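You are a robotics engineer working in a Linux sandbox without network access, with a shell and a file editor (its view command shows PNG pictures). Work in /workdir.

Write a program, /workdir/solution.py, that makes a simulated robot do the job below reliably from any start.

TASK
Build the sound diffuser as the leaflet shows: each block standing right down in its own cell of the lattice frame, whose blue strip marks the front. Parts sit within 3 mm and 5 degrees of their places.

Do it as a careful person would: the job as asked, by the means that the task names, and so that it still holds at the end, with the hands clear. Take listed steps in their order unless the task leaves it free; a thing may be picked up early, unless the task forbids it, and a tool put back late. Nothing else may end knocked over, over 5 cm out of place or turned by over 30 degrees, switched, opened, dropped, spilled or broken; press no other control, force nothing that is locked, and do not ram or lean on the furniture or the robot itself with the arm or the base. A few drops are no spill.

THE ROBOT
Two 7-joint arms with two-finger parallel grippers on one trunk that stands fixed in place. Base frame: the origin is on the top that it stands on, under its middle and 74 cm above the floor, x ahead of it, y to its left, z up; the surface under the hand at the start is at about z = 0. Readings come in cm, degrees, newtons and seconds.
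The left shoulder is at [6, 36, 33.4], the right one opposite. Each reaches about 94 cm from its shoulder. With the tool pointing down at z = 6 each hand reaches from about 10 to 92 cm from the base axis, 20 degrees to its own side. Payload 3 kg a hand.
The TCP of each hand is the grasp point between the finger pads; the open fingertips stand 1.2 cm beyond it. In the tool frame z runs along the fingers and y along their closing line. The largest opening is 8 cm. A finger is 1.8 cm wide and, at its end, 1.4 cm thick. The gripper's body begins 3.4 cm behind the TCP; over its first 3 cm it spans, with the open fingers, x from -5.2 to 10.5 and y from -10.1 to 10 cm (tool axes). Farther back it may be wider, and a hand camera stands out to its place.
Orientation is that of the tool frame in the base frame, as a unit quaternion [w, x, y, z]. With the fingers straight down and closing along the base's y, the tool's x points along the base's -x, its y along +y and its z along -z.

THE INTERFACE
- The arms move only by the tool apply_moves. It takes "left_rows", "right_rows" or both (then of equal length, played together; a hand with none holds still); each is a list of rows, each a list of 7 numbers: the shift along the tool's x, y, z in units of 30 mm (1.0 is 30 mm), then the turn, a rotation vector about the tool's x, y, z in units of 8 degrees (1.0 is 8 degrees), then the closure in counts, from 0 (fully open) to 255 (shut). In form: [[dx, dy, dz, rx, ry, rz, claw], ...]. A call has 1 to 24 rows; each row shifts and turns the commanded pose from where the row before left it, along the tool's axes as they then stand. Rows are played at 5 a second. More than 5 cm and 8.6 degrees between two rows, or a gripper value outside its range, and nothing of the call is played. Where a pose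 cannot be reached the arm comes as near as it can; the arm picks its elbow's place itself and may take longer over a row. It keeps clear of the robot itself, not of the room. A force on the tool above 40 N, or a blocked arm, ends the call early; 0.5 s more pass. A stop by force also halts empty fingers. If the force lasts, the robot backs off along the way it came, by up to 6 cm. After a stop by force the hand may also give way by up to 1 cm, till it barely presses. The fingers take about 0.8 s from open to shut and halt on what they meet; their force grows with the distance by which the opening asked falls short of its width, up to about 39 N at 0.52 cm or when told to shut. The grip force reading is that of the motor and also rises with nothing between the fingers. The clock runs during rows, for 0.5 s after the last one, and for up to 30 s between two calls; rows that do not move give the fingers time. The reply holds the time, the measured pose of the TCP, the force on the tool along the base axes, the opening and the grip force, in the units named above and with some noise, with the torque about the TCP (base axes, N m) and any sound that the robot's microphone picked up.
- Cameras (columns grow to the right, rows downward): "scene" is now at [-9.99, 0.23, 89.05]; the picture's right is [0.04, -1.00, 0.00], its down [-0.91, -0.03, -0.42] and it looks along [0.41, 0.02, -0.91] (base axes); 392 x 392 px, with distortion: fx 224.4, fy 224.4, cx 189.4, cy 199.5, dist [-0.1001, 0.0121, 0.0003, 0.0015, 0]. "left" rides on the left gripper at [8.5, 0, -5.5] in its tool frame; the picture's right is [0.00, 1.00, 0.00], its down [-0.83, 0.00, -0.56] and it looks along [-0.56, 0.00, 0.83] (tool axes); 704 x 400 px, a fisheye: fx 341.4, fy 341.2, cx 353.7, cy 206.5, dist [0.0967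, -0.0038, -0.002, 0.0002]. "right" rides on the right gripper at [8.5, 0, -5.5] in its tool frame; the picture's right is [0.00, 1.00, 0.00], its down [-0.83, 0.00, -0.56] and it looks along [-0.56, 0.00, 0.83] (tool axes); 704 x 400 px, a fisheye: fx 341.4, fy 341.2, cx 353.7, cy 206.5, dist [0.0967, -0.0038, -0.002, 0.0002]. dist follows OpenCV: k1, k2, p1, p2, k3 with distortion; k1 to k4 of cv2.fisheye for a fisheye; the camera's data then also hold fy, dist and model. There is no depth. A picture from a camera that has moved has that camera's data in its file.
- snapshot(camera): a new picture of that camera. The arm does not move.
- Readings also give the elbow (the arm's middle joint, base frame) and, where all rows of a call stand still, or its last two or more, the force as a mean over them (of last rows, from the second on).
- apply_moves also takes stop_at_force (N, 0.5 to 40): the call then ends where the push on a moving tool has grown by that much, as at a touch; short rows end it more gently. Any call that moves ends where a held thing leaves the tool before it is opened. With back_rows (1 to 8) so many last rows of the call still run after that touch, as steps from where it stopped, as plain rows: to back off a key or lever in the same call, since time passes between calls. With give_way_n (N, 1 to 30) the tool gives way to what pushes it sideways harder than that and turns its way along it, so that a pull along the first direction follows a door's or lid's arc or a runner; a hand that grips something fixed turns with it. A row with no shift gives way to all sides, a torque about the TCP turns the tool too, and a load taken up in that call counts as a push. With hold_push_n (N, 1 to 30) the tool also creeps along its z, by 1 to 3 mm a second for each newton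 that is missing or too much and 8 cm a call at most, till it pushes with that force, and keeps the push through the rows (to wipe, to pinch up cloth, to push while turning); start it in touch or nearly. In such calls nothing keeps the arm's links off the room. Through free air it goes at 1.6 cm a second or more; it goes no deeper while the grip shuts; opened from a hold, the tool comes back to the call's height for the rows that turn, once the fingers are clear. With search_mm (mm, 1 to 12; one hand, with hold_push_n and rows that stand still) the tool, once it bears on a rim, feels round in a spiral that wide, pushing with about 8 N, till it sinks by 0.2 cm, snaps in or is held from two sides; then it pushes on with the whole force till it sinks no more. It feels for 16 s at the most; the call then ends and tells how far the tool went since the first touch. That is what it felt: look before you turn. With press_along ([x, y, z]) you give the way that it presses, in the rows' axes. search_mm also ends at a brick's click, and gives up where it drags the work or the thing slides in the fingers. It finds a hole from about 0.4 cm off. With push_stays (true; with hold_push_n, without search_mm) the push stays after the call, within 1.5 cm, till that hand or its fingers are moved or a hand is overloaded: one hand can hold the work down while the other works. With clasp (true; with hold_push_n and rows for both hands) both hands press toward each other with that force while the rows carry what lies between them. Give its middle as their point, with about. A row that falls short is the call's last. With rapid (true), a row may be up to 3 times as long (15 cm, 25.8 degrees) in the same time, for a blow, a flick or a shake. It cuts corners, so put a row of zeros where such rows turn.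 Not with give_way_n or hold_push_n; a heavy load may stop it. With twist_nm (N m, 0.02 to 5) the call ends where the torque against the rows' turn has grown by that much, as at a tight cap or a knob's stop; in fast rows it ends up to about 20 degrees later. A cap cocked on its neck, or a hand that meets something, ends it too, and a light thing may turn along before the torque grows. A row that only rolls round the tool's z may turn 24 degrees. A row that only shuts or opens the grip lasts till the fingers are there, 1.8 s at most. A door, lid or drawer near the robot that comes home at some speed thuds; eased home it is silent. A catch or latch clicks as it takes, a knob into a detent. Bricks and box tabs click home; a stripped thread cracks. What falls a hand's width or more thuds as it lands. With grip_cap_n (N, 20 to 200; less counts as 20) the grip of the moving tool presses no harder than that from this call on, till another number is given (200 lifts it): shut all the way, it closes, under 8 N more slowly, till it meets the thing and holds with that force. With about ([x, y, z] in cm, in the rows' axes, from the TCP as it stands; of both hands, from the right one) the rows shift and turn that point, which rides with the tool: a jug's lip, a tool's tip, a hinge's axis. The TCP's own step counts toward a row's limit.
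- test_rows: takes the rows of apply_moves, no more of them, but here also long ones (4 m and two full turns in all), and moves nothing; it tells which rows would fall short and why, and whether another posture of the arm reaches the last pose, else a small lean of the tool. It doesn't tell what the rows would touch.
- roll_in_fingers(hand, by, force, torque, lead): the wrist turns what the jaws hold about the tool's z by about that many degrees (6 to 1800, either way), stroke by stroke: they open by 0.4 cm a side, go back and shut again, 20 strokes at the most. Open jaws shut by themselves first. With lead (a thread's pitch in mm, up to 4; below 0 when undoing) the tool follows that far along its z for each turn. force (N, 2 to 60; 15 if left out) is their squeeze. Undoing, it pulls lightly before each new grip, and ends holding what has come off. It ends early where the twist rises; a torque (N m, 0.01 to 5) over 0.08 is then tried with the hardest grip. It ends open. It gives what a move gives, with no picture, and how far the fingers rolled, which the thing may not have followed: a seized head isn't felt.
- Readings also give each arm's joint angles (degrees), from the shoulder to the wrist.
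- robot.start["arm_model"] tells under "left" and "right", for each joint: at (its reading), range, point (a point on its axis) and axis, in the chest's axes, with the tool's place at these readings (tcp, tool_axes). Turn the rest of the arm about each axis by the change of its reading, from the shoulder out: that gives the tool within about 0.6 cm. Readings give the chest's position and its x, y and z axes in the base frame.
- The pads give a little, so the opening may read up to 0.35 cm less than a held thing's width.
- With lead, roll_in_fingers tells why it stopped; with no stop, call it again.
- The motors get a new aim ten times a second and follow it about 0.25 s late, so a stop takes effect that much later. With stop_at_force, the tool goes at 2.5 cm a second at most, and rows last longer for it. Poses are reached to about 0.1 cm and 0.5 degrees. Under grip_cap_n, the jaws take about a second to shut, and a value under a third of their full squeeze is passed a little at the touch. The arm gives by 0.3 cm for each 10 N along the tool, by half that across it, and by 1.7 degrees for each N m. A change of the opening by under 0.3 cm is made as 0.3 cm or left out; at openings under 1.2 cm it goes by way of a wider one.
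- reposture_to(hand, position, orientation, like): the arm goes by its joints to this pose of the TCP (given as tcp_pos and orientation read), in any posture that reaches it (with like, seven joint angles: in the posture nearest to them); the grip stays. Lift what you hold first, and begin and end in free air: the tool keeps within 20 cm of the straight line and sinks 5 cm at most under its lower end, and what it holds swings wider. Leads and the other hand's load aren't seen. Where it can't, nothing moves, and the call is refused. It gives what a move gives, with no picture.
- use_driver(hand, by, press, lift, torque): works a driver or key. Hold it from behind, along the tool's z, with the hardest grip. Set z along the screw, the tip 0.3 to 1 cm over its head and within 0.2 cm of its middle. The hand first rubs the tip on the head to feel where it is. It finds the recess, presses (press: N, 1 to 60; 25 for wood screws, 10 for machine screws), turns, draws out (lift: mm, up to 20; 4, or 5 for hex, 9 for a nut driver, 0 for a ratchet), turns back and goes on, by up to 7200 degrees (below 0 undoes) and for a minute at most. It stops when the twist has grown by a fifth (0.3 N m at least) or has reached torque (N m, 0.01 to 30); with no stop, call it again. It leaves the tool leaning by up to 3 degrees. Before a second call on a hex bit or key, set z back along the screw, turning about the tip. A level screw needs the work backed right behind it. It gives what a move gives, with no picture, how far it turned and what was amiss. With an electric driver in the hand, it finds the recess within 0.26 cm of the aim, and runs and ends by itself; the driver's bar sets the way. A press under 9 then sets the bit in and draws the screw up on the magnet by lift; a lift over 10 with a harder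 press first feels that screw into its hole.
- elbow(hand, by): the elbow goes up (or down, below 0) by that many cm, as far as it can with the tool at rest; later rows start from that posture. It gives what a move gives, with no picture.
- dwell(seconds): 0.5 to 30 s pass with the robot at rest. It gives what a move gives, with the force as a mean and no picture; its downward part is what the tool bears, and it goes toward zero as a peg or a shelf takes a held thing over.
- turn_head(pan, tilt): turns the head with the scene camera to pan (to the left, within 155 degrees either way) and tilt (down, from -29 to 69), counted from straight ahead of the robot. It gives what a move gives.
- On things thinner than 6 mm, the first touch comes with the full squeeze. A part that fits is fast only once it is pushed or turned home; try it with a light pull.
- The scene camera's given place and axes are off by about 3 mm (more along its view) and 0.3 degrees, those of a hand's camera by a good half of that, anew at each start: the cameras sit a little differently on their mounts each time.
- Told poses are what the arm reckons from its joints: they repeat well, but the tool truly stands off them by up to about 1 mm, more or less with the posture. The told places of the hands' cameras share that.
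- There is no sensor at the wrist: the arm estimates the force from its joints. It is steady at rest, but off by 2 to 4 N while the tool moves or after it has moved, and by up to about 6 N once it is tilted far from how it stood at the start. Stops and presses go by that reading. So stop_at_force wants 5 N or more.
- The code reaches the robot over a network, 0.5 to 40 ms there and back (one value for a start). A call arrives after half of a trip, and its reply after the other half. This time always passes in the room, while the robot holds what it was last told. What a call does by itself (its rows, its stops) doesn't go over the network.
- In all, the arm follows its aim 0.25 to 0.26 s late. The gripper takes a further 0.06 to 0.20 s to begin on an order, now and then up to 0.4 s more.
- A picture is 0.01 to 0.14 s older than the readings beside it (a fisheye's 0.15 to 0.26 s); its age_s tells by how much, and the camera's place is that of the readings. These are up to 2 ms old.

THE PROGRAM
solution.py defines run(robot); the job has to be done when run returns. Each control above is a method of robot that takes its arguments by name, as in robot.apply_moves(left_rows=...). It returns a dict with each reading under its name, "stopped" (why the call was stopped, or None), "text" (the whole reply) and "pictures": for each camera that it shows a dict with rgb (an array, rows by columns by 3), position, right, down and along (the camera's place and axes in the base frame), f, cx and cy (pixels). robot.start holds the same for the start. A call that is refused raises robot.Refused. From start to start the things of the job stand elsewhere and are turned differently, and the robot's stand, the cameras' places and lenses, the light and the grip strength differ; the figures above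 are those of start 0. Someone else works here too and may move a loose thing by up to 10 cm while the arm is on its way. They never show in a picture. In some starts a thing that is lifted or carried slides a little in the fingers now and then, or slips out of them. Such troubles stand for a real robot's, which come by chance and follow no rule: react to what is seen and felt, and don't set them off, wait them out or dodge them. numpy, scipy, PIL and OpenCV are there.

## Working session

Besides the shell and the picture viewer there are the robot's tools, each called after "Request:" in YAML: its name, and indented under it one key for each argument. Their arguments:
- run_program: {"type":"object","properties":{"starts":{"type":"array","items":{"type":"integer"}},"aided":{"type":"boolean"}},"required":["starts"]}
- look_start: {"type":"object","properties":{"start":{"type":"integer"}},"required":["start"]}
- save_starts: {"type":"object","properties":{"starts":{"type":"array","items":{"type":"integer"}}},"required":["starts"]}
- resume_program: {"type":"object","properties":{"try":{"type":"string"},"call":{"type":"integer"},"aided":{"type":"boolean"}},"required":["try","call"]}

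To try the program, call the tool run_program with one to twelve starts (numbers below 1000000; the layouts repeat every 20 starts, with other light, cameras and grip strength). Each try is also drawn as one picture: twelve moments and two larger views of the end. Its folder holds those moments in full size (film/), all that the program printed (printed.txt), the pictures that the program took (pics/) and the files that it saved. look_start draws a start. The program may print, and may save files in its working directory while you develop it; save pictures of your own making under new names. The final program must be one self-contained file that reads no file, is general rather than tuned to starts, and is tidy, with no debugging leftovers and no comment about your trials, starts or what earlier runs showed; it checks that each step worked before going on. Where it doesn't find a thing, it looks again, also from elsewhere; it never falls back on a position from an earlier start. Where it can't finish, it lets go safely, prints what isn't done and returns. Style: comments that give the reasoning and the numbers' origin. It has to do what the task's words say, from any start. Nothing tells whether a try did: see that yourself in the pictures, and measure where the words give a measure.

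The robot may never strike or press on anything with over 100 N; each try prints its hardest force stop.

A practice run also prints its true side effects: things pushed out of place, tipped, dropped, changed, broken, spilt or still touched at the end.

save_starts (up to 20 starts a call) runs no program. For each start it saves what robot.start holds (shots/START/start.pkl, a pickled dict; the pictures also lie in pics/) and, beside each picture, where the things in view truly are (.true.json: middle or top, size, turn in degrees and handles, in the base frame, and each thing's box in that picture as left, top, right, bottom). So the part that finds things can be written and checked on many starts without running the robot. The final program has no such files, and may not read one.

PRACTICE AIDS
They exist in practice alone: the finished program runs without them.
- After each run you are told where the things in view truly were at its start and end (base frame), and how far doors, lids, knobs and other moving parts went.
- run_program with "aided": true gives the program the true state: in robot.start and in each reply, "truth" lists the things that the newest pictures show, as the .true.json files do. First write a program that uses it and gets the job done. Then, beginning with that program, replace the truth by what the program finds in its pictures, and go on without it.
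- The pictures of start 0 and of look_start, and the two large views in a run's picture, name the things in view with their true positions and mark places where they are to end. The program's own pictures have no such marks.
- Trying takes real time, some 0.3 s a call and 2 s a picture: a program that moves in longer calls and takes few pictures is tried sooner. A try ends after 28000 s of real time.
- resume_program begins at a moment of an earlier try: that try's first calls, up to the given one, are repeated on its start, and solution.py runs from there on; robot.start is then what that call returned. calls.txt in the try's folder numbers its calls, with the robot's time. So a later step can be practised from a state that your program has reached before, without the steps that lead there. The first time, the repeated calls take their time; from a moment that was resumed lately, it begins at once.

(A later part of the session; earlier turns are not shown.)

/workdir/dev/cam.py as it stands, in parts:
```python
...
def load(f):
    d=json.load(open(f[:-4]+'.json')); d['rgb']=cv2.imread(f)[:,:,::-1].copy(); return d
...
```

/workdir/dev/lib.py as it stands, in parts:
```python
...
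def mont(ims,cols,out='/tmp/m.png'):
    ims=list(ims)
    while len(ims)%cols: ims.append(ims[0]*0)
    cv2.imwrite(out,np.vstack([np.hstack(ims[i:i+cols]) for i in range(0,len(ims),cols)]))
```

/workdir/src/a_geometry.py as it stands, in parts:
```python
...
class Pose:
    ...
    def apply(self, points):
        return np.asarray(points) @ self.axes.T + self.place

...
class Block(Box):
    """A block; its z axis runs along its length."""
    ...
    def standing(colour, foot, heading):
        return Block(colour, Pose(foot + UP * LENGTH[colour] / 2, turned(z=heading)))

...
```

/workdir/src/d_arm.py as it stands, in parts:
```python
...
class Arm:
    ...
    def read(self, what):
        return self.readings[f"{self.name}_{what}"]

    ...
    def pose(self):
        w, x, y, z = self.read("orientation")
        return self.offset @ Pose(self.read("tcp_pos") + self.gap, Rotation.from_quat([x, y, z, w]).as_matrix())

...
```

```bash
cd /workdir && cat src/e_job.py dev/wrap.py dev/build.py dev/buildx.py dev/lib.py dev/show.py
```

```text
# ---------------------------------------------------------------- the job

HEADINGS = (0, 90, 180, 270)


class GiveUp(Exception):
    """The job cannot be finished."""


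class Job:
    def __init__(self, robot):
        self.robot = robot
        self.arms = [Arm(robot, "left"), Arm(robot, "right")]
        self.arm = self.arms[1]           # the one at work
        self.frame = self.plan = None
        # The camera's mast with its clamp, and the arms' feet.
        self.fixed = [Box.between([-6, -3, 0], [8.3, 3, 10.5]), Box.between([-10, -2.5, 0], [4, 2.5, 80]),
                      *(Box(Pose([3, SHOULDER[1] * side, 15]), [10, 8, 15]) for side in (1, -1))]
        self.loose, self.placed = [], {}

    def obstacles(self, but=None):
        return [box for box in [*self.fixed, *self.loose, *self.placed.values()] if box is not but]

    def seated(self, cell, frame=None):
        """The block that belongs in a cell, where it belongs."""
        colour = self.plan[cell]
        middle = [(1.5 - cell[0]) * PITCH, (1.5 - cell[1]) * PITCH, FLOOR + LENGTH[colour] / 2]
        return Block(colour, (frame or self.frame) @ Pose(middle))

    # ------------------------------------------------------------ getting about

    def route(self, start, goal, held=None):
        """Up, across and down: the lowest way on which the hand and its load keep 1.5 cm clear."""
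        obstacles = self.obstacles()
        shape = hand_boxes(SIDE) + [held] if held else hand_boxes(FULL_OPENING)
        for height in np.arange(max(start.place[2], goal.place[2]), 46, 1.5):
            first, last = start.at_height(height), goal.at_height(height)
            corners = [Pose([a.place[0], b.place[1], height], c.axes)
                       for a, b in ((start, goal), (goal, start)) for c in (start, goal)]
            for way in [[first, last]] + [[first, corner, last] for corner in corners]:
                poses = (pose for a, b in zip(way, way[1:]) for pose in self.arm.between(a, b, 2.0))
                if all(clearance([box.carried_by(pose) for box in shape], obstacles, 1.5) >= 1.5 for pose in poses):
                    return [*way, goal]
        raise Trouble("no clear way")

    def take_turn(self, arm):
        """Only one arm is over the table at a time."""
        if arm is not self.arm:
            self.arm.park()
            self.arm = arm
        arm.get_ready()

    def look_from(self, goal):
        self.arm.follow(self.route(self.arm.pose, goal))
        return self.arm.look()

    # ------------------------------------------------------------ getting to know the scene

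    def overlook(self, arm):
        self.take_turn(arm)
        return [arm.look(), self.look_from(camera_pose([30, 26 * arm.side, 43], -90 * arm.side, 25))]

    def prepare(self):
        for arm in self.arms:
            arm.follow([arm.pose.at_height(36)])
        surveys = []
        for arm in self.arms:
            side = arm.side
            views = self.overlook(arm)
            if self.frame is None:
                self.frame = find_frame(views[0])
                self.fixed += [Box(self.frame @ Pose(UP * RIM / 2), [2 * PITCH + WALL / 2] * 2 + [RIM / 2]),
                               Box(self.frame @ Pose(UP * JIG_TOP / 2), [JIG_HALF, JIG_HALF, JIG_TOP / 2])]
            near = [self.look_from(self.frame @ camera_pose([x, y * side, 22], heading * side))
                    for x, y, heading in ((11, 0, -180), (0, 12, -90), (-11, 0, 0), (-6, -9, 30))]
            arm.mount, arm.offset, share = calibrate([views[0], *near], self.frame, [])
            note("calib", arm.mount.place, rotation_vector(arm.mount.axes), arm.offset.apply(self.frame.place) - self.frame.place, rotation_vector(arm.offset.axes), share) #DEV
            for view in views:
                view.pose = arm.offset @ view.told @ arm.mount
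            surveys += views
        self.plan, sheet = read_plan(self.look_from(self.frame @ camera_pose([3, -12, 30], 0)), self.frame)
        self.fixed.append(sheet)
        self.find_loose(surveys)

    def find_loose(self, views):
        self.loose = []
        for colour in ("teal", "orange", "black", "white"):
            wanted = 4 - sum(block.colour == colour for block in self.placed.values())
            if wanted:
                self.loose += find_standing(colour, views, self.obstacles(), wanted)
        note("loose", [(b.colour[0], b.pose.place[:2].round(1).tolist(), np.round(b.q, 2).tolist()) for b in self.loose]) #DEV

    def survey(self):
        self.find_loose([view for arm in sorted(self.arms, key=lambda arm: arm is not self.arm)
                         for view in self.overlook(arm)])

    # ------------------------------------------------------------ choosing

    def room(self, pose, opening, but=None):
        return clearance([box.carried_by(pose) for box in hand_boxes(opening)], self.obstacles(but), 1.0)

    def settings(self, arm, held):
        """The ways to seat a held block in a free cell of its colour, the best first: (merit, cell, pose)."""
        ways = []
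        for cell, heading in itertools.product(self.plan, HEADINGS):
            if self.plan[cell] == held.colour and cell not in self.placed:
                pose = self.seated(cell).pose @ Pose(axes=turned(z=heading)) @ held.pose.inverse()
                room, strain = self.room(pose, 4.8), arm.strain(pose.at_height(12))
                if room > 0.25 and strain < 1.1:
                    ways.append((room - strain, cell, pose))
        return sorted(ways, key=lambda way: -way[0])

    def choose(self, colour):
        """The block of a colour that is easiest to take now, and the tool's pose for it."""
        options = []
        for arm, pitch, depth in itertools.product(self.arms, (0, -12, 12, -24, 24), (0.6, 0.2)):
            hold = tool_pose(UP * (LENGTH[colour] / 2 - depth), 0, pitch)
            settings = self.settings(arm, Block(colour, hold.inverse()))
            for block, heading in itertools.product(self.loose, HEADINGS):
                if block.colour == colour and settings:
                    pose = block.pose @ Pose(axes=turned(z=heading)) @ hold
                    room, strain = self.room(pose, 5.2, block), arm.strain(pose.at_height(12))
                    if room > 0.25 and strain < 1.1:
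                        merit = room - strain - abs(pitch) / 30 + depth + min(settings[0][0] - 0.6, 0)
                        options.append((merit, arm, block, pose))
        # Among options of about the same merit, the arm at work comes first.
        options.sort(key=lambda option: (-(option[0] // 0.4), option[1] is not self.arm, -option[0]))
        for merit, arm, block, pose in options:
            self.take_turn(arm)
            hover = pose.at_height(max(16.0, pose.place[2] + 7))
            way = self.route(arm.pose, hover)
            if arm.reaches([*way, pose, hover]):
                note("choose", arm.name, colour, block.pose.place, round(pose.heading), "tilt", np.degrees(np.arccos(-pose.axes[2, 2])), "depth", block.top[2] - pose.place[2], "merit", merit) #DEV
                return block, pose, way
        raise Trouble("no block can be taken")

    # ------------------------------------------------------------ taking

    def sight(self, arm, block):
        """Look at a loose block, and bring its pose up to date."""
        view, others = arm.look(), self.obstacles(but=block)
        fitted, share = fit_block(block, [view], others, STANDS)
        score = block_score(fitted, [view], others)
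        note("sight", (fitted.pose.place - block.pose.place) * 10, rotation_vector(block.pose.axes.T @ fitted.pose.axes), round(share, 2), round(score, 2)) #DEV
        keep("sight", block=block, others=others) #DEV
        if share < 0.5:
            raise Trouble("the block is not where it was")
        block.pose = fitted.pose

    def take(self, arm, block, pose, way):
        """Grip a block. Returns it as it sits in the tool's frame."""
        hold = block.pose.inverse() @ pose
        arm.grip(FULL_OPENING)
        arm.follow(way)
        self.sight(arm, block)
        arm.grip(5.2)
        arm.follow([(block.pose @ hold).shifted(UP * 2.8)])
        self.sight(arm, block)
        arm.follow([(block.pose @ hold).shifted(UP * 2.3)])
        if not arm.move(block.pose @ hold, feel=8):
            raise Trouble("the fingers met something")
        arm.grip(0)
        if not SIDE - 0.45 < arm.opening < SIDE + 0.15:
            raise Trouble("the fingers did not close on the block")
        self.loose.remove(block)
        return block.carried_by(arm.pose.inverse())

    # ------------------------------------------------------------ setting in

    def measure(self, arm, held, cell):
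        """The block in the tool's frame, and the tool's pose that would seat it in a cell."""
        view = arm.look()
        keep("measure", block=held.carried_by(arm.pose), others=self.obstacles(), frame=self.frame, seat=self.seated(cell)) #DEV
        block, share = fit_block(held.carried_by(arm.pose), [view], self.obstacles(), (0.3, 0.3, 0.3, 2, 2, 1))
        frame = frame_as_seen(view, self.frame, [block, *self.loose, *self.placed.values()])
        new = block.carried_by(arm.pose.inverse())
        note("measure", "held", new.pose.place, "chg", (new.pose.place - held.pose.place) * 10, rotation_vector(new.pose.axes @ held.pose.axes.T), round(share, 2), round(block_score(block, [view], self.obstacles()), 2), "frame", (frame.place - self.frame.place) * 10, rotation_vector(frame.axes @ self.frame.axes.T)) #DEV
        seat = self.seated(cell, frame).pose
        return new, Pose(seat.place, seat.axes @ np.round(seat.axes.T @ block.pose.axes)) @ new.pose.inverse()

    def carry(self, arm, held):
        for _ in range(2):
            for _, cell, goal in self.settings(arm, held):
                around = [block.top[2] for other, block in self.placed.items()
                          if max(abs(other[0] - cell[0]), abs(other[1] - cell[1])) == 1]
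                way = self.route(arm.pose, goal.shifted(UP * (max([RIM, *around]) + 1.6 - FLOOR)), held)
                if arm.reaches([*way, goal]):
                    note("carry", cell, round(goal.heading), "height", way[0].place[2], len(way), "merit", _) #DEV
                    arm.follow(way)
                    return cell
            arm.get_ready()
        raise GiveUp("no cell is in reach")

    def set_in(self, arm, held, cell):
        for attempt in range(5):
            held, goal = self.measure(arm, held, cell)
            arm.move(goal.at_height(arm.pose.place[2]))
            arm.trim(goal, held.foot)
            arm.move(arm.pose.at_height(goal.place[2] + RIM + 0.4 - FLOOR), feel=8)
            arm.trim(goal, held.foot)
            arm.move(arm.pose.at_height(goal.place[2] - 1.3), feel=7, stride=0.3)
            foot = held.carried_by(arm.pose).foot
            note("foot", foot, (foot - self.seated(cell).foot) * 10) #DEV
            if foot[2] > FLOOR + 0.5:
                arm.feel_in()
                foot = held.carried_by(arm.pose).foot
                note("foot", foot, (foot - self.seated(cell).foot) * 10) #DEV
                self.measure(arm, held, cell) #DEV
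            if foot[2] < RIM - 0.8:
                break
            arm.follow([arm.pose.shifted(UP * 1.0)])
        else:
            raise GiveUp("jam")
        arm.grip(4.8)
        self.placed[cell] = self.seated(cell)
        arm.follow([arm.pose.shifted(UP * 4.5)])
        view = arm.look()
        keep("placed", block=self.placed[cell], others=self.obstacles(but=self.placed[cell]), frame=self.frame) #DEV
        block, share = fit_block(self.placed[cell], [view], self.obstacles(but=self.placed[cell]), (0.2, 0.2, 0.5, 1, 1, 3))
        note("placed", (block.top - self.placed[cell].top) * 10, block.lean, share) #DEV

    def build(self):
        troubles = 0
        for colour in LENGTH:
            while any(self.plan[cell] == colour and cell not in self.placed for cell in self.plan):
                try:
                    choice = self.choose(colour)
                    held = self.take(self.arm, *choice)
                    self.set_in(self.arm, held, self.carry(self.arm, held))
                except Trouble as trouble:
                    note("TROUBLE", trouble) #DEV
                    troubles += 1
                    if troubles > 3:
                        raise GiveUp(str(trouble))
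                    for arm in self.arms:
                        if arm.claw == 255:
                            arm.look()
                            arm.grip(5.0)
                    self.survey()


def run(robot):
    job = Job(robot)
    try:
        job.prepare()
        job.build()
    except GiveUp as reason:
        print("Not done:", reason)
    job.arm.park()

# ===== DEV WRAPPER
import pickle as _pk, time as _tm, traceback as _tb
np.set_printoptions(linewidth=300, suppress=True, precision=2)
_LOG = []; _CALLS = []
def note(*a):
    _LOG.append("%3d %6.1f " % (len(_CALLS), _T[0]) + " ".join(("%.2f" % x) if isinstance(x, (float, np.floating)) else str(x) for x in a))
_T = [0.0]
def _raw(x):
    if isinstance(x, Block): return ("Block", x.colour, _raw(x.pose))
    if isinstance(x, Box): return ("Box", _raw(x.pose), x.half)
    if isinstance(x, Pose): return ("Pose", x.place.copy(), x.axes.copy())
    if isinstance(x, list): return [_raw(y) for y in x]
    return x
def keep(tag, **k):
    _CALLS[-1][2].setdefault("keep", {})[tag] = {a: _raw(b) for a, b in k.items()}
class _Rec:
    def __init__(s, r): s._r = r; s.start = r.start; s.Refused = r.Refused; s.tr = {}
    def __getattr__(s, name):
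        def f(**k):
            try: r = getattr(s._r, name)(**k)
            except s.Refused as e:
                _CALLS.append((name, k, None)); note("REFUSED", name, e); raise
            _T[0] = r.get("time_s", _T[0])
            keep = {a: b for a, b in r.items() if a not in ("pictures", "truth")}
            keep["pictures"] = {c: {a: (cv2.imencode(".png", np.asarray(b))[1] if a == "rgb" else b) for a, b in p.items()} for c, p in r.get("pictures", {}).items()}
            if name == "snapshot": keep["truth"] = r.get("truth")
            _CALLS.append((name, k, keep))
            snd = [l[:200] for l in str(r.get("text", "")).split("\n") if name not in ("snapshot", "test_rows") and not l.startswith(("left_", "right_", "time_s", "chest", "head pan", "left joints", "right joints", "stopped", "the left tool went", "the right tool went")) and l]
            if snd: note("SOUND", snd)
            return r
        return f
_run = run
def run(robot):
    t = _tm.process_time()
    try: _run(_Rec(robot))
    except Exception:
        note("CRASH", _tb.format_exc()); print(_LOG[-1][-600:])
    open("notes.txt", "w").write("\n".join(_LOG) + "\n")
    _pk.dump(({a: b for a, b in robot.start.items() if a != "pictures"}, _CALLS), open("calls.pkl", "wb"))
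    print("cpu %d robot %d calls %d troubles %d" % (_tm.process_time() - t, _T[0], len(_CALLS), sum("TROUBLE" in l for l in _LOG)))
import glob,sys
src="\n".join(open(f).read() for f in sorted(glob.glob('/workdir/src/*.py')))
if len(sys.argv)>1 and sys.argv[1]=='final':
    src="".join(l for l in src.splitlines(True) if not l.rstrip().endswith('#DEV'))
else: src+=open('/workdir/dev/wrap.py').read()
compile(src,'solution.py','exec'); open('/workdir/solution.py','w').write(src); print(len(src.splitlines()),'lines')
import glob,sys
src="\n".join(open(f).read() for f in sorted(glob.glob('/workdir/src/*.py')))+"\n"+open(sys.argv[1]).read()+open('/workdir/dev/wrap.py').read()
compile(src,'solution.py','exec'); open('/workdir/solution.py','w').write(src)
import pickle,json,time,glob
import numpy as np
for f in sorted(glob.glob('/workdir/src/*.py')): exec(compile(open(f).read(),f,'exec'))
np.set_printoptions(linewidth=200,suppress=True,precision=2)
def tool(s,h):
    w,x,y,z=s[h+'_orientation']; return Pose(s[h+'_tcp_pos'],Rotation.from_quat([x,y,z,w]).as_matrix())
def oldview(l):
    if l[1]=='scene': return View(l[2]['pictures']['scene'])
    return View(l[2]['pictures'][l[1]],[b.carried_by(tool(l[3],l[1])) for b in hand_boxes(l[3][l[1]+'_grip_width'])[:4]])
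OLD=[f'/workdir/runs/004_start{s}/log.pkl' for s in range(20,30)]+[f'/workdir/runs/005_start{s}/log.pkl' for s in [30,31,33,36,38,39]]
def note(*a): pass
def keep(*a,**k): pass
def cook(x):
    if isinstance(x,list): return [cook(y) for y in x]
    if isinstance(x,tuple) and len(x)==3 and isinstance(x[0],str):
        if x[0]=='Block': return Block(x[1],cook(x[2]))
        if x[0]=='Box': return Box(cook(x[1]),x[2])
        if x[0]=='Pose': return Pose(x[1],x[2])
    return x
class Run:
    def __init__(s,name):
        s.name=name; s.start,s.calls=pickle.load(open(f'/workdir/runs/{name}/calls.pkl','rb'))
        s.snaps=[i+1 for i,c in enumerate(s.calls) if c[0]=='snapshot']
    def rgb(s,i): return cv2.imdecode(list(s.calls[i-1][2]['pictures'].values())[0]['rgb'],1)
    def kept(s,i,tag):
        k=s.calls[i-1][2].get('keep',{}).get(tag); return k and {a:cook(b) for a,b in k.items()}
    def tagged(s,tag): return [i for i in s.snaps if tag in s.calls[i-1][2].get('keep',{})]
    def truth(s,i): return s.calls[i-1][2].get('truth')
    def view(s,i):
        p=dict(list(s.calls[i-1][2]['pictures'].values())[0]); p['rgb']=s.rgb(i); v=View(p); k=s.kept(i,'view')
        if k: v.pose,v.fingers,v.table,v.tool=k['pose'],k['fingers'],k['table'],k['tool']
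        return v
def draw(im,v,box,col=(0,255,0),sc=1):
    c=box.corners()
    for a in range(8):
        for b in (1,2,4):
            if not a&b:
                p=(v.project(c[a]+(c[a|b]-c[a])*np.linspace(0,1,12)[:,None])+0.5)*sc-0.5
                cv2.polylines(im,[(p*16).astype(np.int32)],False,col,1,cv2.LINE_AA,4)
def mont(ims,cols,out='/tmp/m.png'):
    ims=list(ims)
    while len(ims)%cols: ims.append(ims[0]*0)
    cv2.imwrite(out,np.vstack([np.hstack(ims[i:i+cols]) for i in range(0,len(ims),cols)]))
# python3 dev/show.py run out cols scale call1 call2 ... : montage of snapshots (first snapshot at or after each call number; 'a-b' all in range)
import sys,pickle,cv2,numpy as np
run,out,cols,scale=sys.argv[1],sys.argv[2],int(sys.argv[3]),float(sys.argv[4])
st,C=pickle.load(open(f'/workdir/runs/{run}/calls.pkl','rb'))
snaps=[i+1 for i,c in enumerate(C) if c[0]=='snapshot']; sel=[]
for a in sys.argv[5:]:
    if '-' in a: lo,hi=map(int,a.split('-')); sel+=[i for i in snaps if lo<=i<=hi]
    else: sel.append(min(snaps,key=lambda i:abs(i-int(a))))
ims=[]
for i in sel:
    p=list(C[i-1][2]['pictures'].values())[0]; im=cv2.imdecode(p['rgb'],1)[...,::-1]
    im=cv2.resize(im,(int(704*scale),int(400*scale)),interpolation=cv2.INTER_AREA if scale<1 else cv2.INTER_CUBIC)
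    cv2.putText(im,str(i),(3,14),0,0.5,(0,255,255),1); ims.append(im)
while len(ims)%cols: ims.append(ims[0]*0)
cv2.imwrite(out,np.vstack([np.hstack(ims[i:i+cols]) for i in range(0,len(ims),cols)]))
```

```bash
cd /workdir && ls runs/015_start4 runs/015_start4/film; cat runs/015_start4/notes.txt | cut -c1-400; head -c 1500 runs/015_start4/calls.txt; python3 - <<'E'
import pickle
for s in range(20):
    st=pickle.load(open(f'/workdir/shots/{s}/start.pkl','rb'))
    print(s, st['left_tcp_pos'], st['right_tcp_pos'], st['left_orientation'], st['right_orientation'])
E
```

```text
runs/015_start4:
calls.pkl
calls.txt
film
film.png
notes.txt
pics
printed.txt
solution.py

runs/015_start4/film:
00_0s.png
01_0s.png
02_0s.png
03_0s.png
04_0s.png
05_0s.png
06_2s.png
07_2s.png
08_2s.png
09_2s.png
10_2s.png
11_2s.png
  1    1.2 move left [55.78 37.47 36.  ] 0 err [-0.9  0.4 -0.1] [ 0.   -0.11  0.  ] [-1.7, -0.6, -1.0] 8.00 None
  2    2.2 SOUND ['stops so far: 1, the hardest at 40 N']
  2    2.2 move right [ 65.27 -16.24  36.  ] 0 err [ -1.2  -0.3 -35.9] [-0.    0.11 -0.  ] [-0.9, -0.7, -1.8] 8.00 stopped in row 2 (right hand): the force on the tool passed its limit at 40 N (the readings are from after the stop); the commanded pose is now the measured one
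  2    2.2 CRASH Traceback (most recent call last):
  File "solution.py", line 1007, in run
    try: _run(_Rec(robot))
         ~~~~^^^^^^^^^^^^^
  File "solution.py", line 967, in run
    job.prepare()
    ~~~~~~~~~~~^^
  File "solution.py", line 787, in prepare
    arm.follow([arm.pose.at_height(36)])
    ~~~~~~~~~~^^^^^^^^^^^^^^^^^^^^^^^^^^
  File "solution.py", line 645, in follow
    raise Trouble(self.readings["stopped"])
<run_path>.Trouble: stopped in row 2 (right hand): the force on the tool passed its limit at 40 N (the readings are from after the stop); the commanded pose is now the measured one

1 1.2 s apply_moves
2 2.2 s apply_moves
0 [59.12, 35.97, 25.38] [50.86, -20.6, 26.71] [0.0, -0.001, 1.0, 0.0] [0.0, 0.0, 1.0, 0.0]
1 [54.26, 23.34, 30.54] [61.16, -24.88, 27.77] [0.003, -0.001, 1.0, 0.0] [0.0, 0.0, 1.0, 0.0]
2 [59.4, 20.99, 25.11] [48.17, -26.55, 34.71] [0.0, 0.0, 1.0, 0.0] [0.0, 0.001, 1.0, 0.0]
3 [54.98, 19.49, 25.67] [45.33, -25.63, 24.4] [0.0, 0.0, 1.0, 0.0] [0.0, -0.001, 1.0, -0.002]
4 [55.78, 37.47, 27.73] [65.27, -16.24, 30.74] [0.0, 0.0, 1.0, 0.0] [0.0, -0.001, 1.0, 0.0]
5 [49.93, 19.23, 30.25] [51.85, -23.18, 33.19] [0.0, 0.0, 1.0, 0.0] [0.0, -0.001, 1.0, 0.0]
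6 [61.66, 9.84, 27.81] [39.11, -35.35, 31.74] [0.0, 0.001, 1.0, 0.0] [-0.001, 0.001, 1.0, 0.0]
7 [62.75, 27.58, 33.82] [58.12, -26.85, 33.85] [0.0, 0.0, 1.0, 0.0] [0.0, 0.0, 1.0, 0.0]
8 [59.06, 14.43, 34.96] [63.98, -26.65, 33.84] [0.0, 0.0, 1.0, 0.0] [0.0, 0.0, 1.0, 0.0]
9 [50.52, 44.26, 29.82] [53.76, -10.62, 27.99] [0.0, -0.001, 1.0, 0.0] [0.0, -0.001, 1.0, 0.0]
10 [47.81, 31.0, 27.09] [51.69, -18.46, 26.11] [0.0, 0.0, 1.0, 0.0] [0.0, 0.0, 1.0, 0.0]
11 [49.3, 23.15, 30.91] [60.93, -22.56, 33.8] [0.001, 0.0, 1.0, 0.0] [0.0, 0.0, 1.0, 0.0]
12 [64.99, 20.09, 34.85] [57.96, -35.67, 31.46] [0.0, 0.0, 1.0, 0.0] [0.0, 0.0, 1.0, 0.0]
13 [57.57, 33.04, 30.48] [52.08, -16.21, 32.36] [0.0, 0.0, 1.0, 0.0] [0.0, -0.001, 1.0, 0.0]
14 [54.37, 23.13, 31.16] [52.99, -31.22, 26.99] [0.0, 0.0, 1.0, 0.0] [0.0, 0.0, 1.0, 0.0]
15 [62.22, 21.21, 33.62] [51.34, -29.72, 29.95] [0.0, 0.0, 1.0, 0.0] [0.0, 0.0, 1.0, 0.0]
16 [59.42, 29.0, 34.86] [57.82, -24.38, 29.73] [0.0, 0.0, 1.0, 0.0] [0.0, 0.0, 1.0, 0.0]
17 [57.22, 37.17, 29.51] [52.07, -18.03, 25.69] [0.0, -0.001, 1.0, 0.0] [-0.001, 0.0, 1.0, 0.0]
18 [54.97, 7.92, 28.87] [51.17, -43.48, 25.67] [0.0, -0.001, 1.0, 0.0] [0.0, 0.0, 1.0, 0.0]
19 [55.77, 23.05, 28.52] [51.21, -23.22, 34.06] [0.0, 0.0, 1.0, 0.0] [0.0, 0.0, 1.0, 0.0]
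```

```bash
cd /workdir && ls runs | tail -30; sed -n '/^ *6[0-9] /,$p' runs/015_start1/notes.txt | cut -c1-260 | head -60
```

```text
004_start21
004_start22
004_start23
004_start24
004_start25
004_start26
004_start27
004_start28
004_start29
005_start30
005_start31
005_start33
005_start36
005_start38
005_start39
006_start30
007_start30
008_start30
009_start30
010_start30
011_start30
012_start30
013_start30
014_start30
015_start0
015_start1
015_start2
015_start3
015_start4
015_start5
 60   95.3 grip 8.00 8.00 0.10 [0.6, 0.7, 0.6] None
 61   98.2 move right [18.41 13.13 34.54] 159 err [-0.59  1.01 -0.44] [-0.21  0.06  0.02] [-0.5, 0.0, -0.2] 8.00 None
 62   99.9 move right [18.41 13.13 16.  ] 159 err [ 0.42 -0.92 -0.18] [-0.11 -0.08 -0.2 ] [-0.2, -0.1, -0.5] 8.00 None
 64  101.0 sight [-0.06  0.55 -0.31] [-0.03  0.02 -1.31] 0.79 0.72
 65  102.3 grip 5.20 5.20 0.10 [-0.3, -0.1, -0.4] None
 66  103.4 move right [18.4  13.19  6.74] 158 err [-0.41  0.24  0.62] [0.3  0.11 0.05] [-0.6, -0.2, 0.6] 5.20 None
 68  104.5 sight [-0.28 -0.24  0.27] [ 0.05 -0.08  1.45] 0.75 0.26
 69  105.3 move right [18.37 13.16  6.26] 160 err [-0.18  0.48  0.18] [-0.38  0.08  0.11] [-0.4, -0.3, 1.6] 5.20 None
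 70  106.8 move right [18.37 13.16  3.96] 160 err [ 0.12 -0.42  0.28] [ 0.2  0.1 -0. ] [0.5, -0.3, 0.4] 5.20 None
 71  107.7 grip 0 3.73 31.90 [0.6, -0.3, 0.5] None
 72  107.7 test every row is in reach
 72  107.7 carry (0, 1) 90 height 8.53 4 merit 1.00
 73  108.7 move right [18.39 13.12  8.53] 160 err [-0.3  -0.09 -0.46] [0. 0. 0.] [-0.6, -0.7, 0.1] 3.82 None
 74  109.4 move right [18.39 -0.54  8.53] 160 err [ -0.1  127.8   -0.56] [ 0.   -0.    0.11] [-0.2, 0.4, 0.8] 0.00 stopped in row 1 (right hand): the held thing left the tool; the commanded pose is now the measured one
 74  109.4 TROUBLE stopped in row 1 (right hand): the held thing left the tool; the commanded pose is now the measured one
 77  111.9 grip 5.00 4.96 0.00 [-0.2, 0.3, 1.1] None
 78  114.0 move right [18.42 12.24 33.  ] 160 err [-0.31 -0.55  0.22] [ 0.11 -0.02 -0.  ] [0.6, 0.8, 0.1] 4.96 None
 79  116.1 repose right [56.3, -10.9, 3.5, 127.0, -11.4, 85.8, -27.2] None
 82  119.0 move right [ 30.   -20.62  34.56] 90 err [0.32 0.33 0.73] [0.   0.17 0.03] [-2.2, 1.6, 1.4] 4.96 None
 83  119.7 move right [ 30.   -20.62  34.42] 90 err [ 0.32 -0.37  0.12] [-0.17 -0.35 -0.1 ] [-1.9, 0.8, 1.2] 4.96 None
 86  123.3 repose right [41.4, -37.3, -66.4, 118.8, -34.2, 80.4, -13.0] None
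 87  126.1 repose left [61.9, -10.5, -1.6, 126.6, -12.4, 86.3, -26.4] None
 90  129.0 move left [30.   20.62 34.7 ] -90 err [ 0.25  0.59 -0.33] [-0.01  0.1   0.  ] [1.7, -0.5, 1.4] 8.00 None
 91  129.7 move left [30.   20.62 34.42] -90 err [ 0.35 -0.4   0.39] [ 0.09  0.2  -0.06] [2.5, -0.9, 1.6] 8.00 None
 93  130.8 loose [('t', [39.5, 14.0], [0.93, 0.78]), ('t', [40.4, -19.0], [0.91, 0.77]), ('t', [39.5, 23.3], [0.96, 0.69]), ('t', [38.4, -25.5], [0.94, 0.64]), ('o', [32.9, 13.2], [0.97, 0.89]), ('o', [34.5, -18.7], [0.97, 0.86]), ('o', [31.4, 21.1], [0.99, 0.
 94  145.6 repose left [58.4, -10.7, 1.7, 126.7, -11.8, 86.0, -26.8] None
 95  145.6 test every row is in reach
 95  145.6 choose left white [ 20.96 -18.93   2.28] -80 tilt 0.08 depth 0.60 merit 1.60
 96  146.3 grip 8.00 8.00 0.00 [0.4, -1.2, 1.6] None
 97  148.2 move left [ 20.96 -18.93  34.75] -80 err [-1.2  -0.26 -1.14] [ 0.34 -0.09 -0.2 ] [1.5, 0.6, 1.1] 8.00 None
 98  149.9 move left [ 20.96 -18.93  16.  ] -80 err [ 0.27  0.11 -0.42] [ 0.1  -0.19 -0.2 ] [0.1, -0.8, 1.8] 8.00 None
100  151.1 sight [ 0.12 -0.99 -1.24] [-0.09  0.02 -0.34] 1.00 0.77
101  152.1 grip 5.20 5.20 0.00 [0.1, -1.1, 1.7] None
102  153.2 move left [ 20.97 -19.03   6.61] -80 err [ 0.41 -0.81  0.45] [-0.15 -0.06  0.46] [2.2, 0.2, 0.5] 5.20 None
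104  154.3 sight [ 0.58 -0.28  0.81] [-0.18  0.1   0.21] 0.94 0.49
105  155.2 move left [ 21.03 -19.05   6.19] -80 err [-0.41 -0.17 -0.01] [ 0.01  0.36 -0.23] [3.2, 0.0, 1.2] 5.20 None
106  156.6 move left [ 21.03 -19.05   3.89] -80 err [ 0.78  0.36 -0.21] [ 0.05 -0.12 -0.23] [1.5, -0.6, 1.0] 5.20 None
107  157.7 grip 0 3.74 31.80 [1.1, -1.1, 1.2] None
108  157.7 test every row is in reach
108  157.7 carry (0, 1) -90 height 8.48 3 merit 1.00
109  158.7 move left [ 21.11 -19.01   8.48] -80 err [-0.87  0.83 -0.03] [0. 0. 0.] [1.7, -0.9, 1.0] 3.74 None
110  160.8 move left [41.78 -0.49  8.48] -90 err [-0.98  0.29 -0.41] [-0.11 -0.16  0.2 ] [0.3, 0.8, 1.9] 3.74 None
111  161.6 move left [41.78 -0.49  8.48] -90 err [ 0.72 -0.22  0.39] [-0.11 -0.16  0.36] [2.1, 0.3, -0.5] 3.74 None
113  162.7 measure held [-0.05 -0.    1.6 ] chg [-0.24  0.86 -0.26] [0.14 0.   0.03] 1.00 0.35 frame [-0.13 -0.15  0.27] [ 0.    0.   -0.01]
114  163.5 move left [41.68 -0.48  8.53] -90 err [ 0.03  0.06 -0.5 ] [-0.18  0.55 -0.15] [1.8, -0.2, 0.3] 3.74 None
115  164.6 trim [ 0.34  0.07 -0.  ]
116  165.7 move left [41.68 -0.48  7.28] -90 err [ 0.09 -0.08  0.22] [0. 0. 0.] [2.1, -1.1, 1.1] 3.74 None
117  166.8 trim [ 0.25  0.05 -0.  ]
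118  168.2 move left [41.69 -0.48  4.08] -90 err [ 0.39 -0.69 25.62] [0. 0. 0.] [0.9, -0.3, 0.5] 3.74 stopped in row 5 (left hand): the force on the tool changed by as much as was asked; the commanded pose now lies on the row's line, as far along as the tool g
118  168.2 foot [41.7  -0.61  2.79] [ 0.01 -0.9  12.89]
119  172.0 feel_in it sank and bears again, or is held from two sides; the comm [-0.03, -0.06, -1.19] [0.3, 0.4, 1.1]
119  172.0 foot [41.75 -0.69  1.56] [ 0.49 -1.74  0.59]
121  173.1 measure held [-0.06 -0.01  1.61] chg [-0.12 -0.06  0.12] [0.11 0.17 0.01] 0.75 0.38 frame [-0.33  0.33  0.34] [-0.    0.    0.02]
122  174.1 grip 4.80 4.75 0.00 [0.6, 0.1, -0.1] None
123  175.1 move left [41.72 -0.63  9.9 ] -90 err [-0.87 -0.36 -0.7 ] [0. 0. 0.] [1.3, -1.4, 0.8] 4.75 None
125  176.2 placed [ 0.41 -1.27 -0.06] 0.51 1.00
126  178.5 move left [41.67 -0.68 33.  ] -90 err [1.37 0.46 1.26] [-0.08  0.08  0.08] [0.3, 1.0, -0.4] 4.75 None
127  179.8 repose left [59.4, -10.8, 0.7, 126.9, -12.0, 85.9, -26.5] None
128  179.8 test every row is in reach
128  179.8 choose left white [ 21.65 -27.44   2.3 ] -162 tilt 0.08 depth 0.60 merit 1.60
```

View /workdir/runs/015_start4/film/08_2s.png

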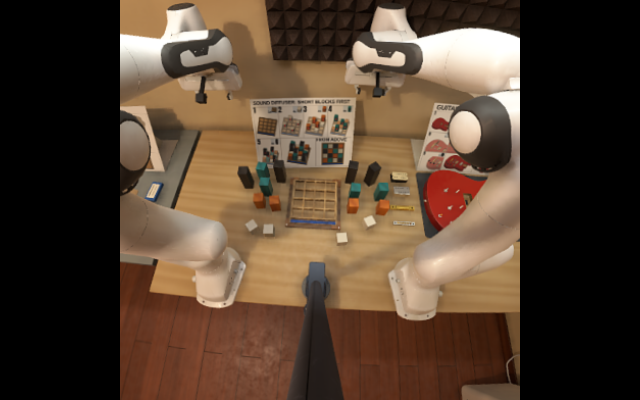

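```bash
cd /workdir && ls shots/4 shots/4/pics; python3 - <<'E'
import cv2,numpy as np,glob
fs=sorted(glob.glob('/workdir/shots/4/pics/*.png')); print(fs)
ims=[cv2.imread(f) for f in fs]
ims=[cv2.resize(i,(int(i.shape[1]*400/i.shape[0]),400)) for i in ims]
cv2.imwrite('/tmp/m.png',np.hstack(ims))
E
```

```text
shots/4:
pics
start.pkl

shots/4/pics:
000_left.json
000_left.png
000_left.true.json
000_right.json
000_right.png
000_right.true.json
000_scene.json
000_scene.png
000_scene.true.json
['/workdir/shots/4/pics/000_left.png', '/workdir/shots/4/pics/000_right.png', '/workdir/shots/4/pics/000_scene.png']
```

View /tmp/m.png

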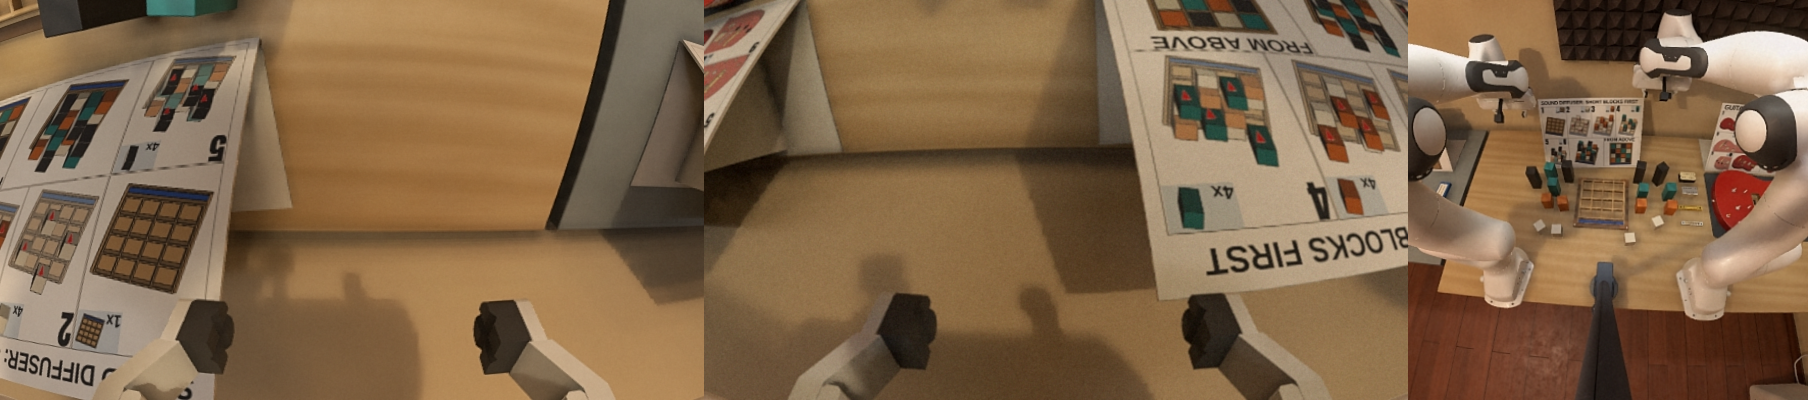

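```bash
cd /workdir && grep -n "test\|TROU\|choose\|loose" runs/015_start0/notes.txt | cut -c1-330 | head -24; cat dev/kin.py; python3 - <<'E'
import json,glob
for s in range(20):
    t=json.load(open(f'/workdir/shots/{s}/pics/000_scene.true.json'))
    if s==0: print(str(t)[:700])
E
```

```text
33: 56   76.7 loose [('t', [28.0, -12.5], [0.79, 0.85]), ('t', [29.7, -19.4], [0.93, 0.84]), ('t', [28.1, 18.7], [0.91, 0.83]), ('t', [29.6, 25.4], [0.9, 0.65]), ('o', [22.2, -20.3], [0.97, 0.84]), ('o', [21.7, 17.7], [0.93, 0.82]), ('o', [21.1, -12.7], [0.94, 0.76]), ('o', [21.8, 25.4], [0.97, 0.82]), ('b', [35.0, -12.0], [0.89
36: 59   94.7 test right hand would fall short: row 4, 5, 6, 7 (row 4: the arm would meet the robot's body; short by 1.7 cm and 3.0 degrees; another posture of the arm reaches the last pose)
37: 60   94.7 test right hand would fall short: row 4, 5, 6 (row 4: the arm would meet the other arm; short by 16.5 cm and 0.0 degrees; another posture of the arm reaches the last pose)
40: 63  100.3 test every row is in reach
41: 63  100.3 choose left white [ 12.37 -12.88   2.3 ] -164 tilt 0.07 depth 0.60 merit 1.01
52: 76  114.5 test every row is in reach
72: 96  139.1 test right hand would fall short: row 4, 5, 6, 7 (row 4: the arm would meet the robot's body; short by 2.0 cm and 3.0 degrees; another posture of the arm reaches the last pose)
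73: 97  139.1 test right hand would fall short: row 4, 5, 6 (row 4: the arm would meet the other arm; short by 16.2 cm and 0.0 degrees; another posture of the arm reaches the last pose)
74: 98  139.1 test every row is in reach
75: 98  139.1 choose right white [11.89 19.07  2.27] 57 tilt 23.99 depth 0.60 merit 0.77
86:111  152.9 test every row is in reach
104:129  175.0 test right hand would fall short: row 4, 5, 6, 7 (row 4: the arm would meet the robot's body; short by 1.9 cm and 3.0 degrees; another posture of the arm reaches the last pose)
105:130  175.0 test right hand would fall short: row 4, 5, 6, 7 (row 4: the arm would meet the robot's body; short by 1.9 cm and 3.0 degrees; another posture of the arm reaches the last pose)
106:130  175.0 TROUBLE no block can be taken
113:144  190.7 loose [('t', [28.0, -12.5], [0.82, 0.84]), ('t', [29.8, -19.4], [0.94, 0.85]), ('t', [28.1, 18.6], [0.85, 0.83]), ('t', [29.6, 25.4], [1.0, 0.67]), ('o', [22.3, -20.3], [0.94, 0.84]), ('o', [21.7, 17.7], [0.94, 0.79]), ('o', [21.1, -12.7], [0.92, 0.71]), ('o', [21.8, 25.4], [0.98, 0.8]), ('b', [35.1, -12.0], [0.94
116:147  207.1 test right hand would fall short: row 4, 5, 6, 7 (row 4: the arm would meet the robot's body; short by 1.9 cm and 3.0 degrees; another posture of the arm reaches the last pose)
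117:148  207.1 test right hand would fall short: row 4, 5, 6, 7 (row 4: the arm would meet the robot's body; short by 1.9 cm and 3.0 degrees; another posture of the arm reaches the last pose)
118:148  207.1 TROUBLE no block can be taken
125:162  223.4 loose [('t', [28.0, -12.5], [0.79, 0.85]), ('t', [29.8, -19.4], [0.99, 0.84]), ('t', [28.1, 18.7], [0.86, 0.83]), ('t', [29.6, 25.4], [1.0, 0.65]), ('o', [22.2, -20.3], [0.97, 0.84]), ('o', [21.7, 17.7], [0.93, 0.79]), ('o', [21.1, -12.7], [0.95, 0.71]), ('o', [21.8, 25.4], [1.0, 0.79]), ('b', [35.1, -12.0], [0.94
128:165  239.5 test right hand would fall short: row 4, 5, 6, 7 (row 4: the arm would meet the robot's body; short by 1.9 cm and 3.0 degrees; another posture of the arm reaches the last pose)
129:166  239.5 test right hand would fall short: row 4, 5, 6, 7 (row 4: the arm would meet the robot's body; short by 1.9 cm and 3.0 degrees; another posture of the arm reaches the last pose)
130:166  239.5 TROUBLE no block can be taken
137:180  255.4 loose [('t', [28.1, -12.5], [0.78, 0.84]), ('t', [29.8, -19.4], [0.99, 0.85]), ('t', [28.1, 18.7], [0.85, 0.83]), ('t', [29.6, 25.4], [0.97, 0.66]), ('o', [22.2, -20.3], [0.98, 0.85]), ('o', [21.7, 17.8], [0.95, 0.78]), ('o', [21.1, -12.7], [0.93, 0.72]), ('o', [21.8, 25.4], [1.0, 0.8]), ('b', [35.1, -12.0], [0.91
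140:183  271.1 test right hand would fall short: row 4, 5, 6, 7 (row 4: the arm would meet the robot's body; short by 1.7 cm and 3.0 degrees; another posture of the arm reaches the last pose)
exec(open('/workdir/dev/lib.py').read())
from scipy.optimize import least_squares
M=pickle.load(open('/workdir/shots/0/start.pkl','rb'))['arm_model']
def fk(h,q):
    m=M[h]; T=Pose([0,0,33.4]); pts=[]
    for a,p,at,qq in zip(m['axis'],m['point'],m['at'],q):
        pts.append(T.apply(p)); R=turned(*(unit(np.array(a))*(qq-at))); T=T@Pose(p-R@p,R)
    return T@Pose(m['tcp'],np.array(m['tool_axes']).T),np.array(pts)
def swivel(h,pts):
    u=unit(pts[5]-pts[0]); e=pts[3]-pts[0]; up=unit(UP-u*u[2]); return np.degrees(np.arctan2(e@np.cross(up,u),e@up))*(1 if h=='left' else -1)
def ik(h,P,sw,q0=None):
    s=1 if h=='left' else -1; b=np.degrees(np.arctan2(P.place[1]-36*s,P.place[0]-6))
    q0=q0 if q0 is not None else [-s*b,-10,0,130,0,50,s*(wrapped(P.heading-b+45*s)-45*s)]
    def f(q):
        T,p=fk(h,q); return [*(T.place-P.place),*rotation_vector(T.axes@P.axes.T),swivel(h,p)-sw]
    r=least_squares(f,q0); return r.x,r.cost
if __name__=='__main__':
  for h,s in (('left',1),('right',-1)):
    for pl,hd in (([42,0,34],-90),([44,68,40],0),([36,-6,34],-90)):
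        for sw in (0,25,45,-25):
            P=tool_pose([pl[0],pl[1]*s,pl[2]],hd*s); q,c=ik(h,P,sw); print(h,pl,sw,q.round(),round(c,3),fk(h,q)[1][3].round())
{'time_s': 0.0, 'things': [{'name': 'white block', 'centre': [2.2, 18.7, 2.3], 'size': [3.8, 3.8, 4.5], 'yaw': -121.0, 'tilt': 0, 'foot_top_z': [0.0, 4.5], 'box': [135, 255, 150, 271]}, {'name': 'white block', 'centre': [12.1, 18.9, 2.3], 'size': [3.8, 3.8, 4.5], 'yaw': -122.0, 'tilt': 0, 'foot_top_z': [0.0, 4.5], 'box': [137, 231, 152, 246]}, {'name': 'white block', 'centre': [12.6, -13.0, 2.3], 'size': [3.8, 3.8, 4.5], 'yaw': -74.0, 'tilt': 0, 'foot_top_z': [0.0, 4.5], 'box': [219, 233, 232, 247]}, {'name': 'white block', 'centre': [14.8, -21.9, 2.3], 'size': [3.8, 3.8, 4.5], 'yaw': -87.0, 'tilt': 0, 'foot_top_z': [0.0, 4.5], 'box': [241, 229, 254, 241]}, {'name': 'orange block', 'centre':
```

```bash
cd /workdir && cat > dev/layouts.py <<'E'
exec(open('/workdir/dev/lib.py').read())
def layout(s):
    out={}
    for c in ('scene','left','right'):
        for t in json.load(open(f'/workdir/shots/{s}/pics/000_{c}.true.json'))['things']:
            if t['name'].endswith('block'): out[tuple(t['centre'][:2])]=Block.standing(t['name'].split()[0],np.array([*t['centre'][:2],0.]),t['yaw'])
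    return list(out.values())
if __name__=='__main__':
    ims=[];K=4.2
    COL=dict(white=(255,255,255),orange=(0,130,255),teal=(160,160,0),black=(0,0,0))
    for s in range(20):
        im=np.full((int(66*K),int(90*K),3),(120,160,190),np.uint8); P=lambda p:np.array([(45-p[1])*K,(58-p[0])*K])
        bl=layout(s)
        for b in bl: cv2.fillConvexPoly(im,np.array([P(b.pose.apply([x,y,0])) for x,y in((1.9,1.9),(1.9,-1.9),(-1.9,-1.9),(-1.9,1.9))]).astype(np.int32),COL[b.colour])
        for sd in (1,-1):
            cv2.circle(im,P([6,36*sd]).astype(int).tolist(),int(28*K),(0,0,200),1); cv2.rectangle(im,P([-7,28*sd]).astype(int).tolist(),P([13,44*sd]).astype(int).tolist(),(90,90,90),1)
        cv2.rectangle(im,P([-6,-3]).astype(int).tolist(),P([8.3,3]).astype(int).tolist(),(90,90,90),-1)
        cv2.putText(im,f'{s} n={len(bl)}',(3,14),0,0.5,(0,0,0),1); cv2.rectangle(im,(0,0),(im.shape[1]-1,im.shape[0]-1),(0,0,0),1); ims.append(im)
    mont(ims,5)
E
python3 dev/layouts.py
```

```text
(no output)
```

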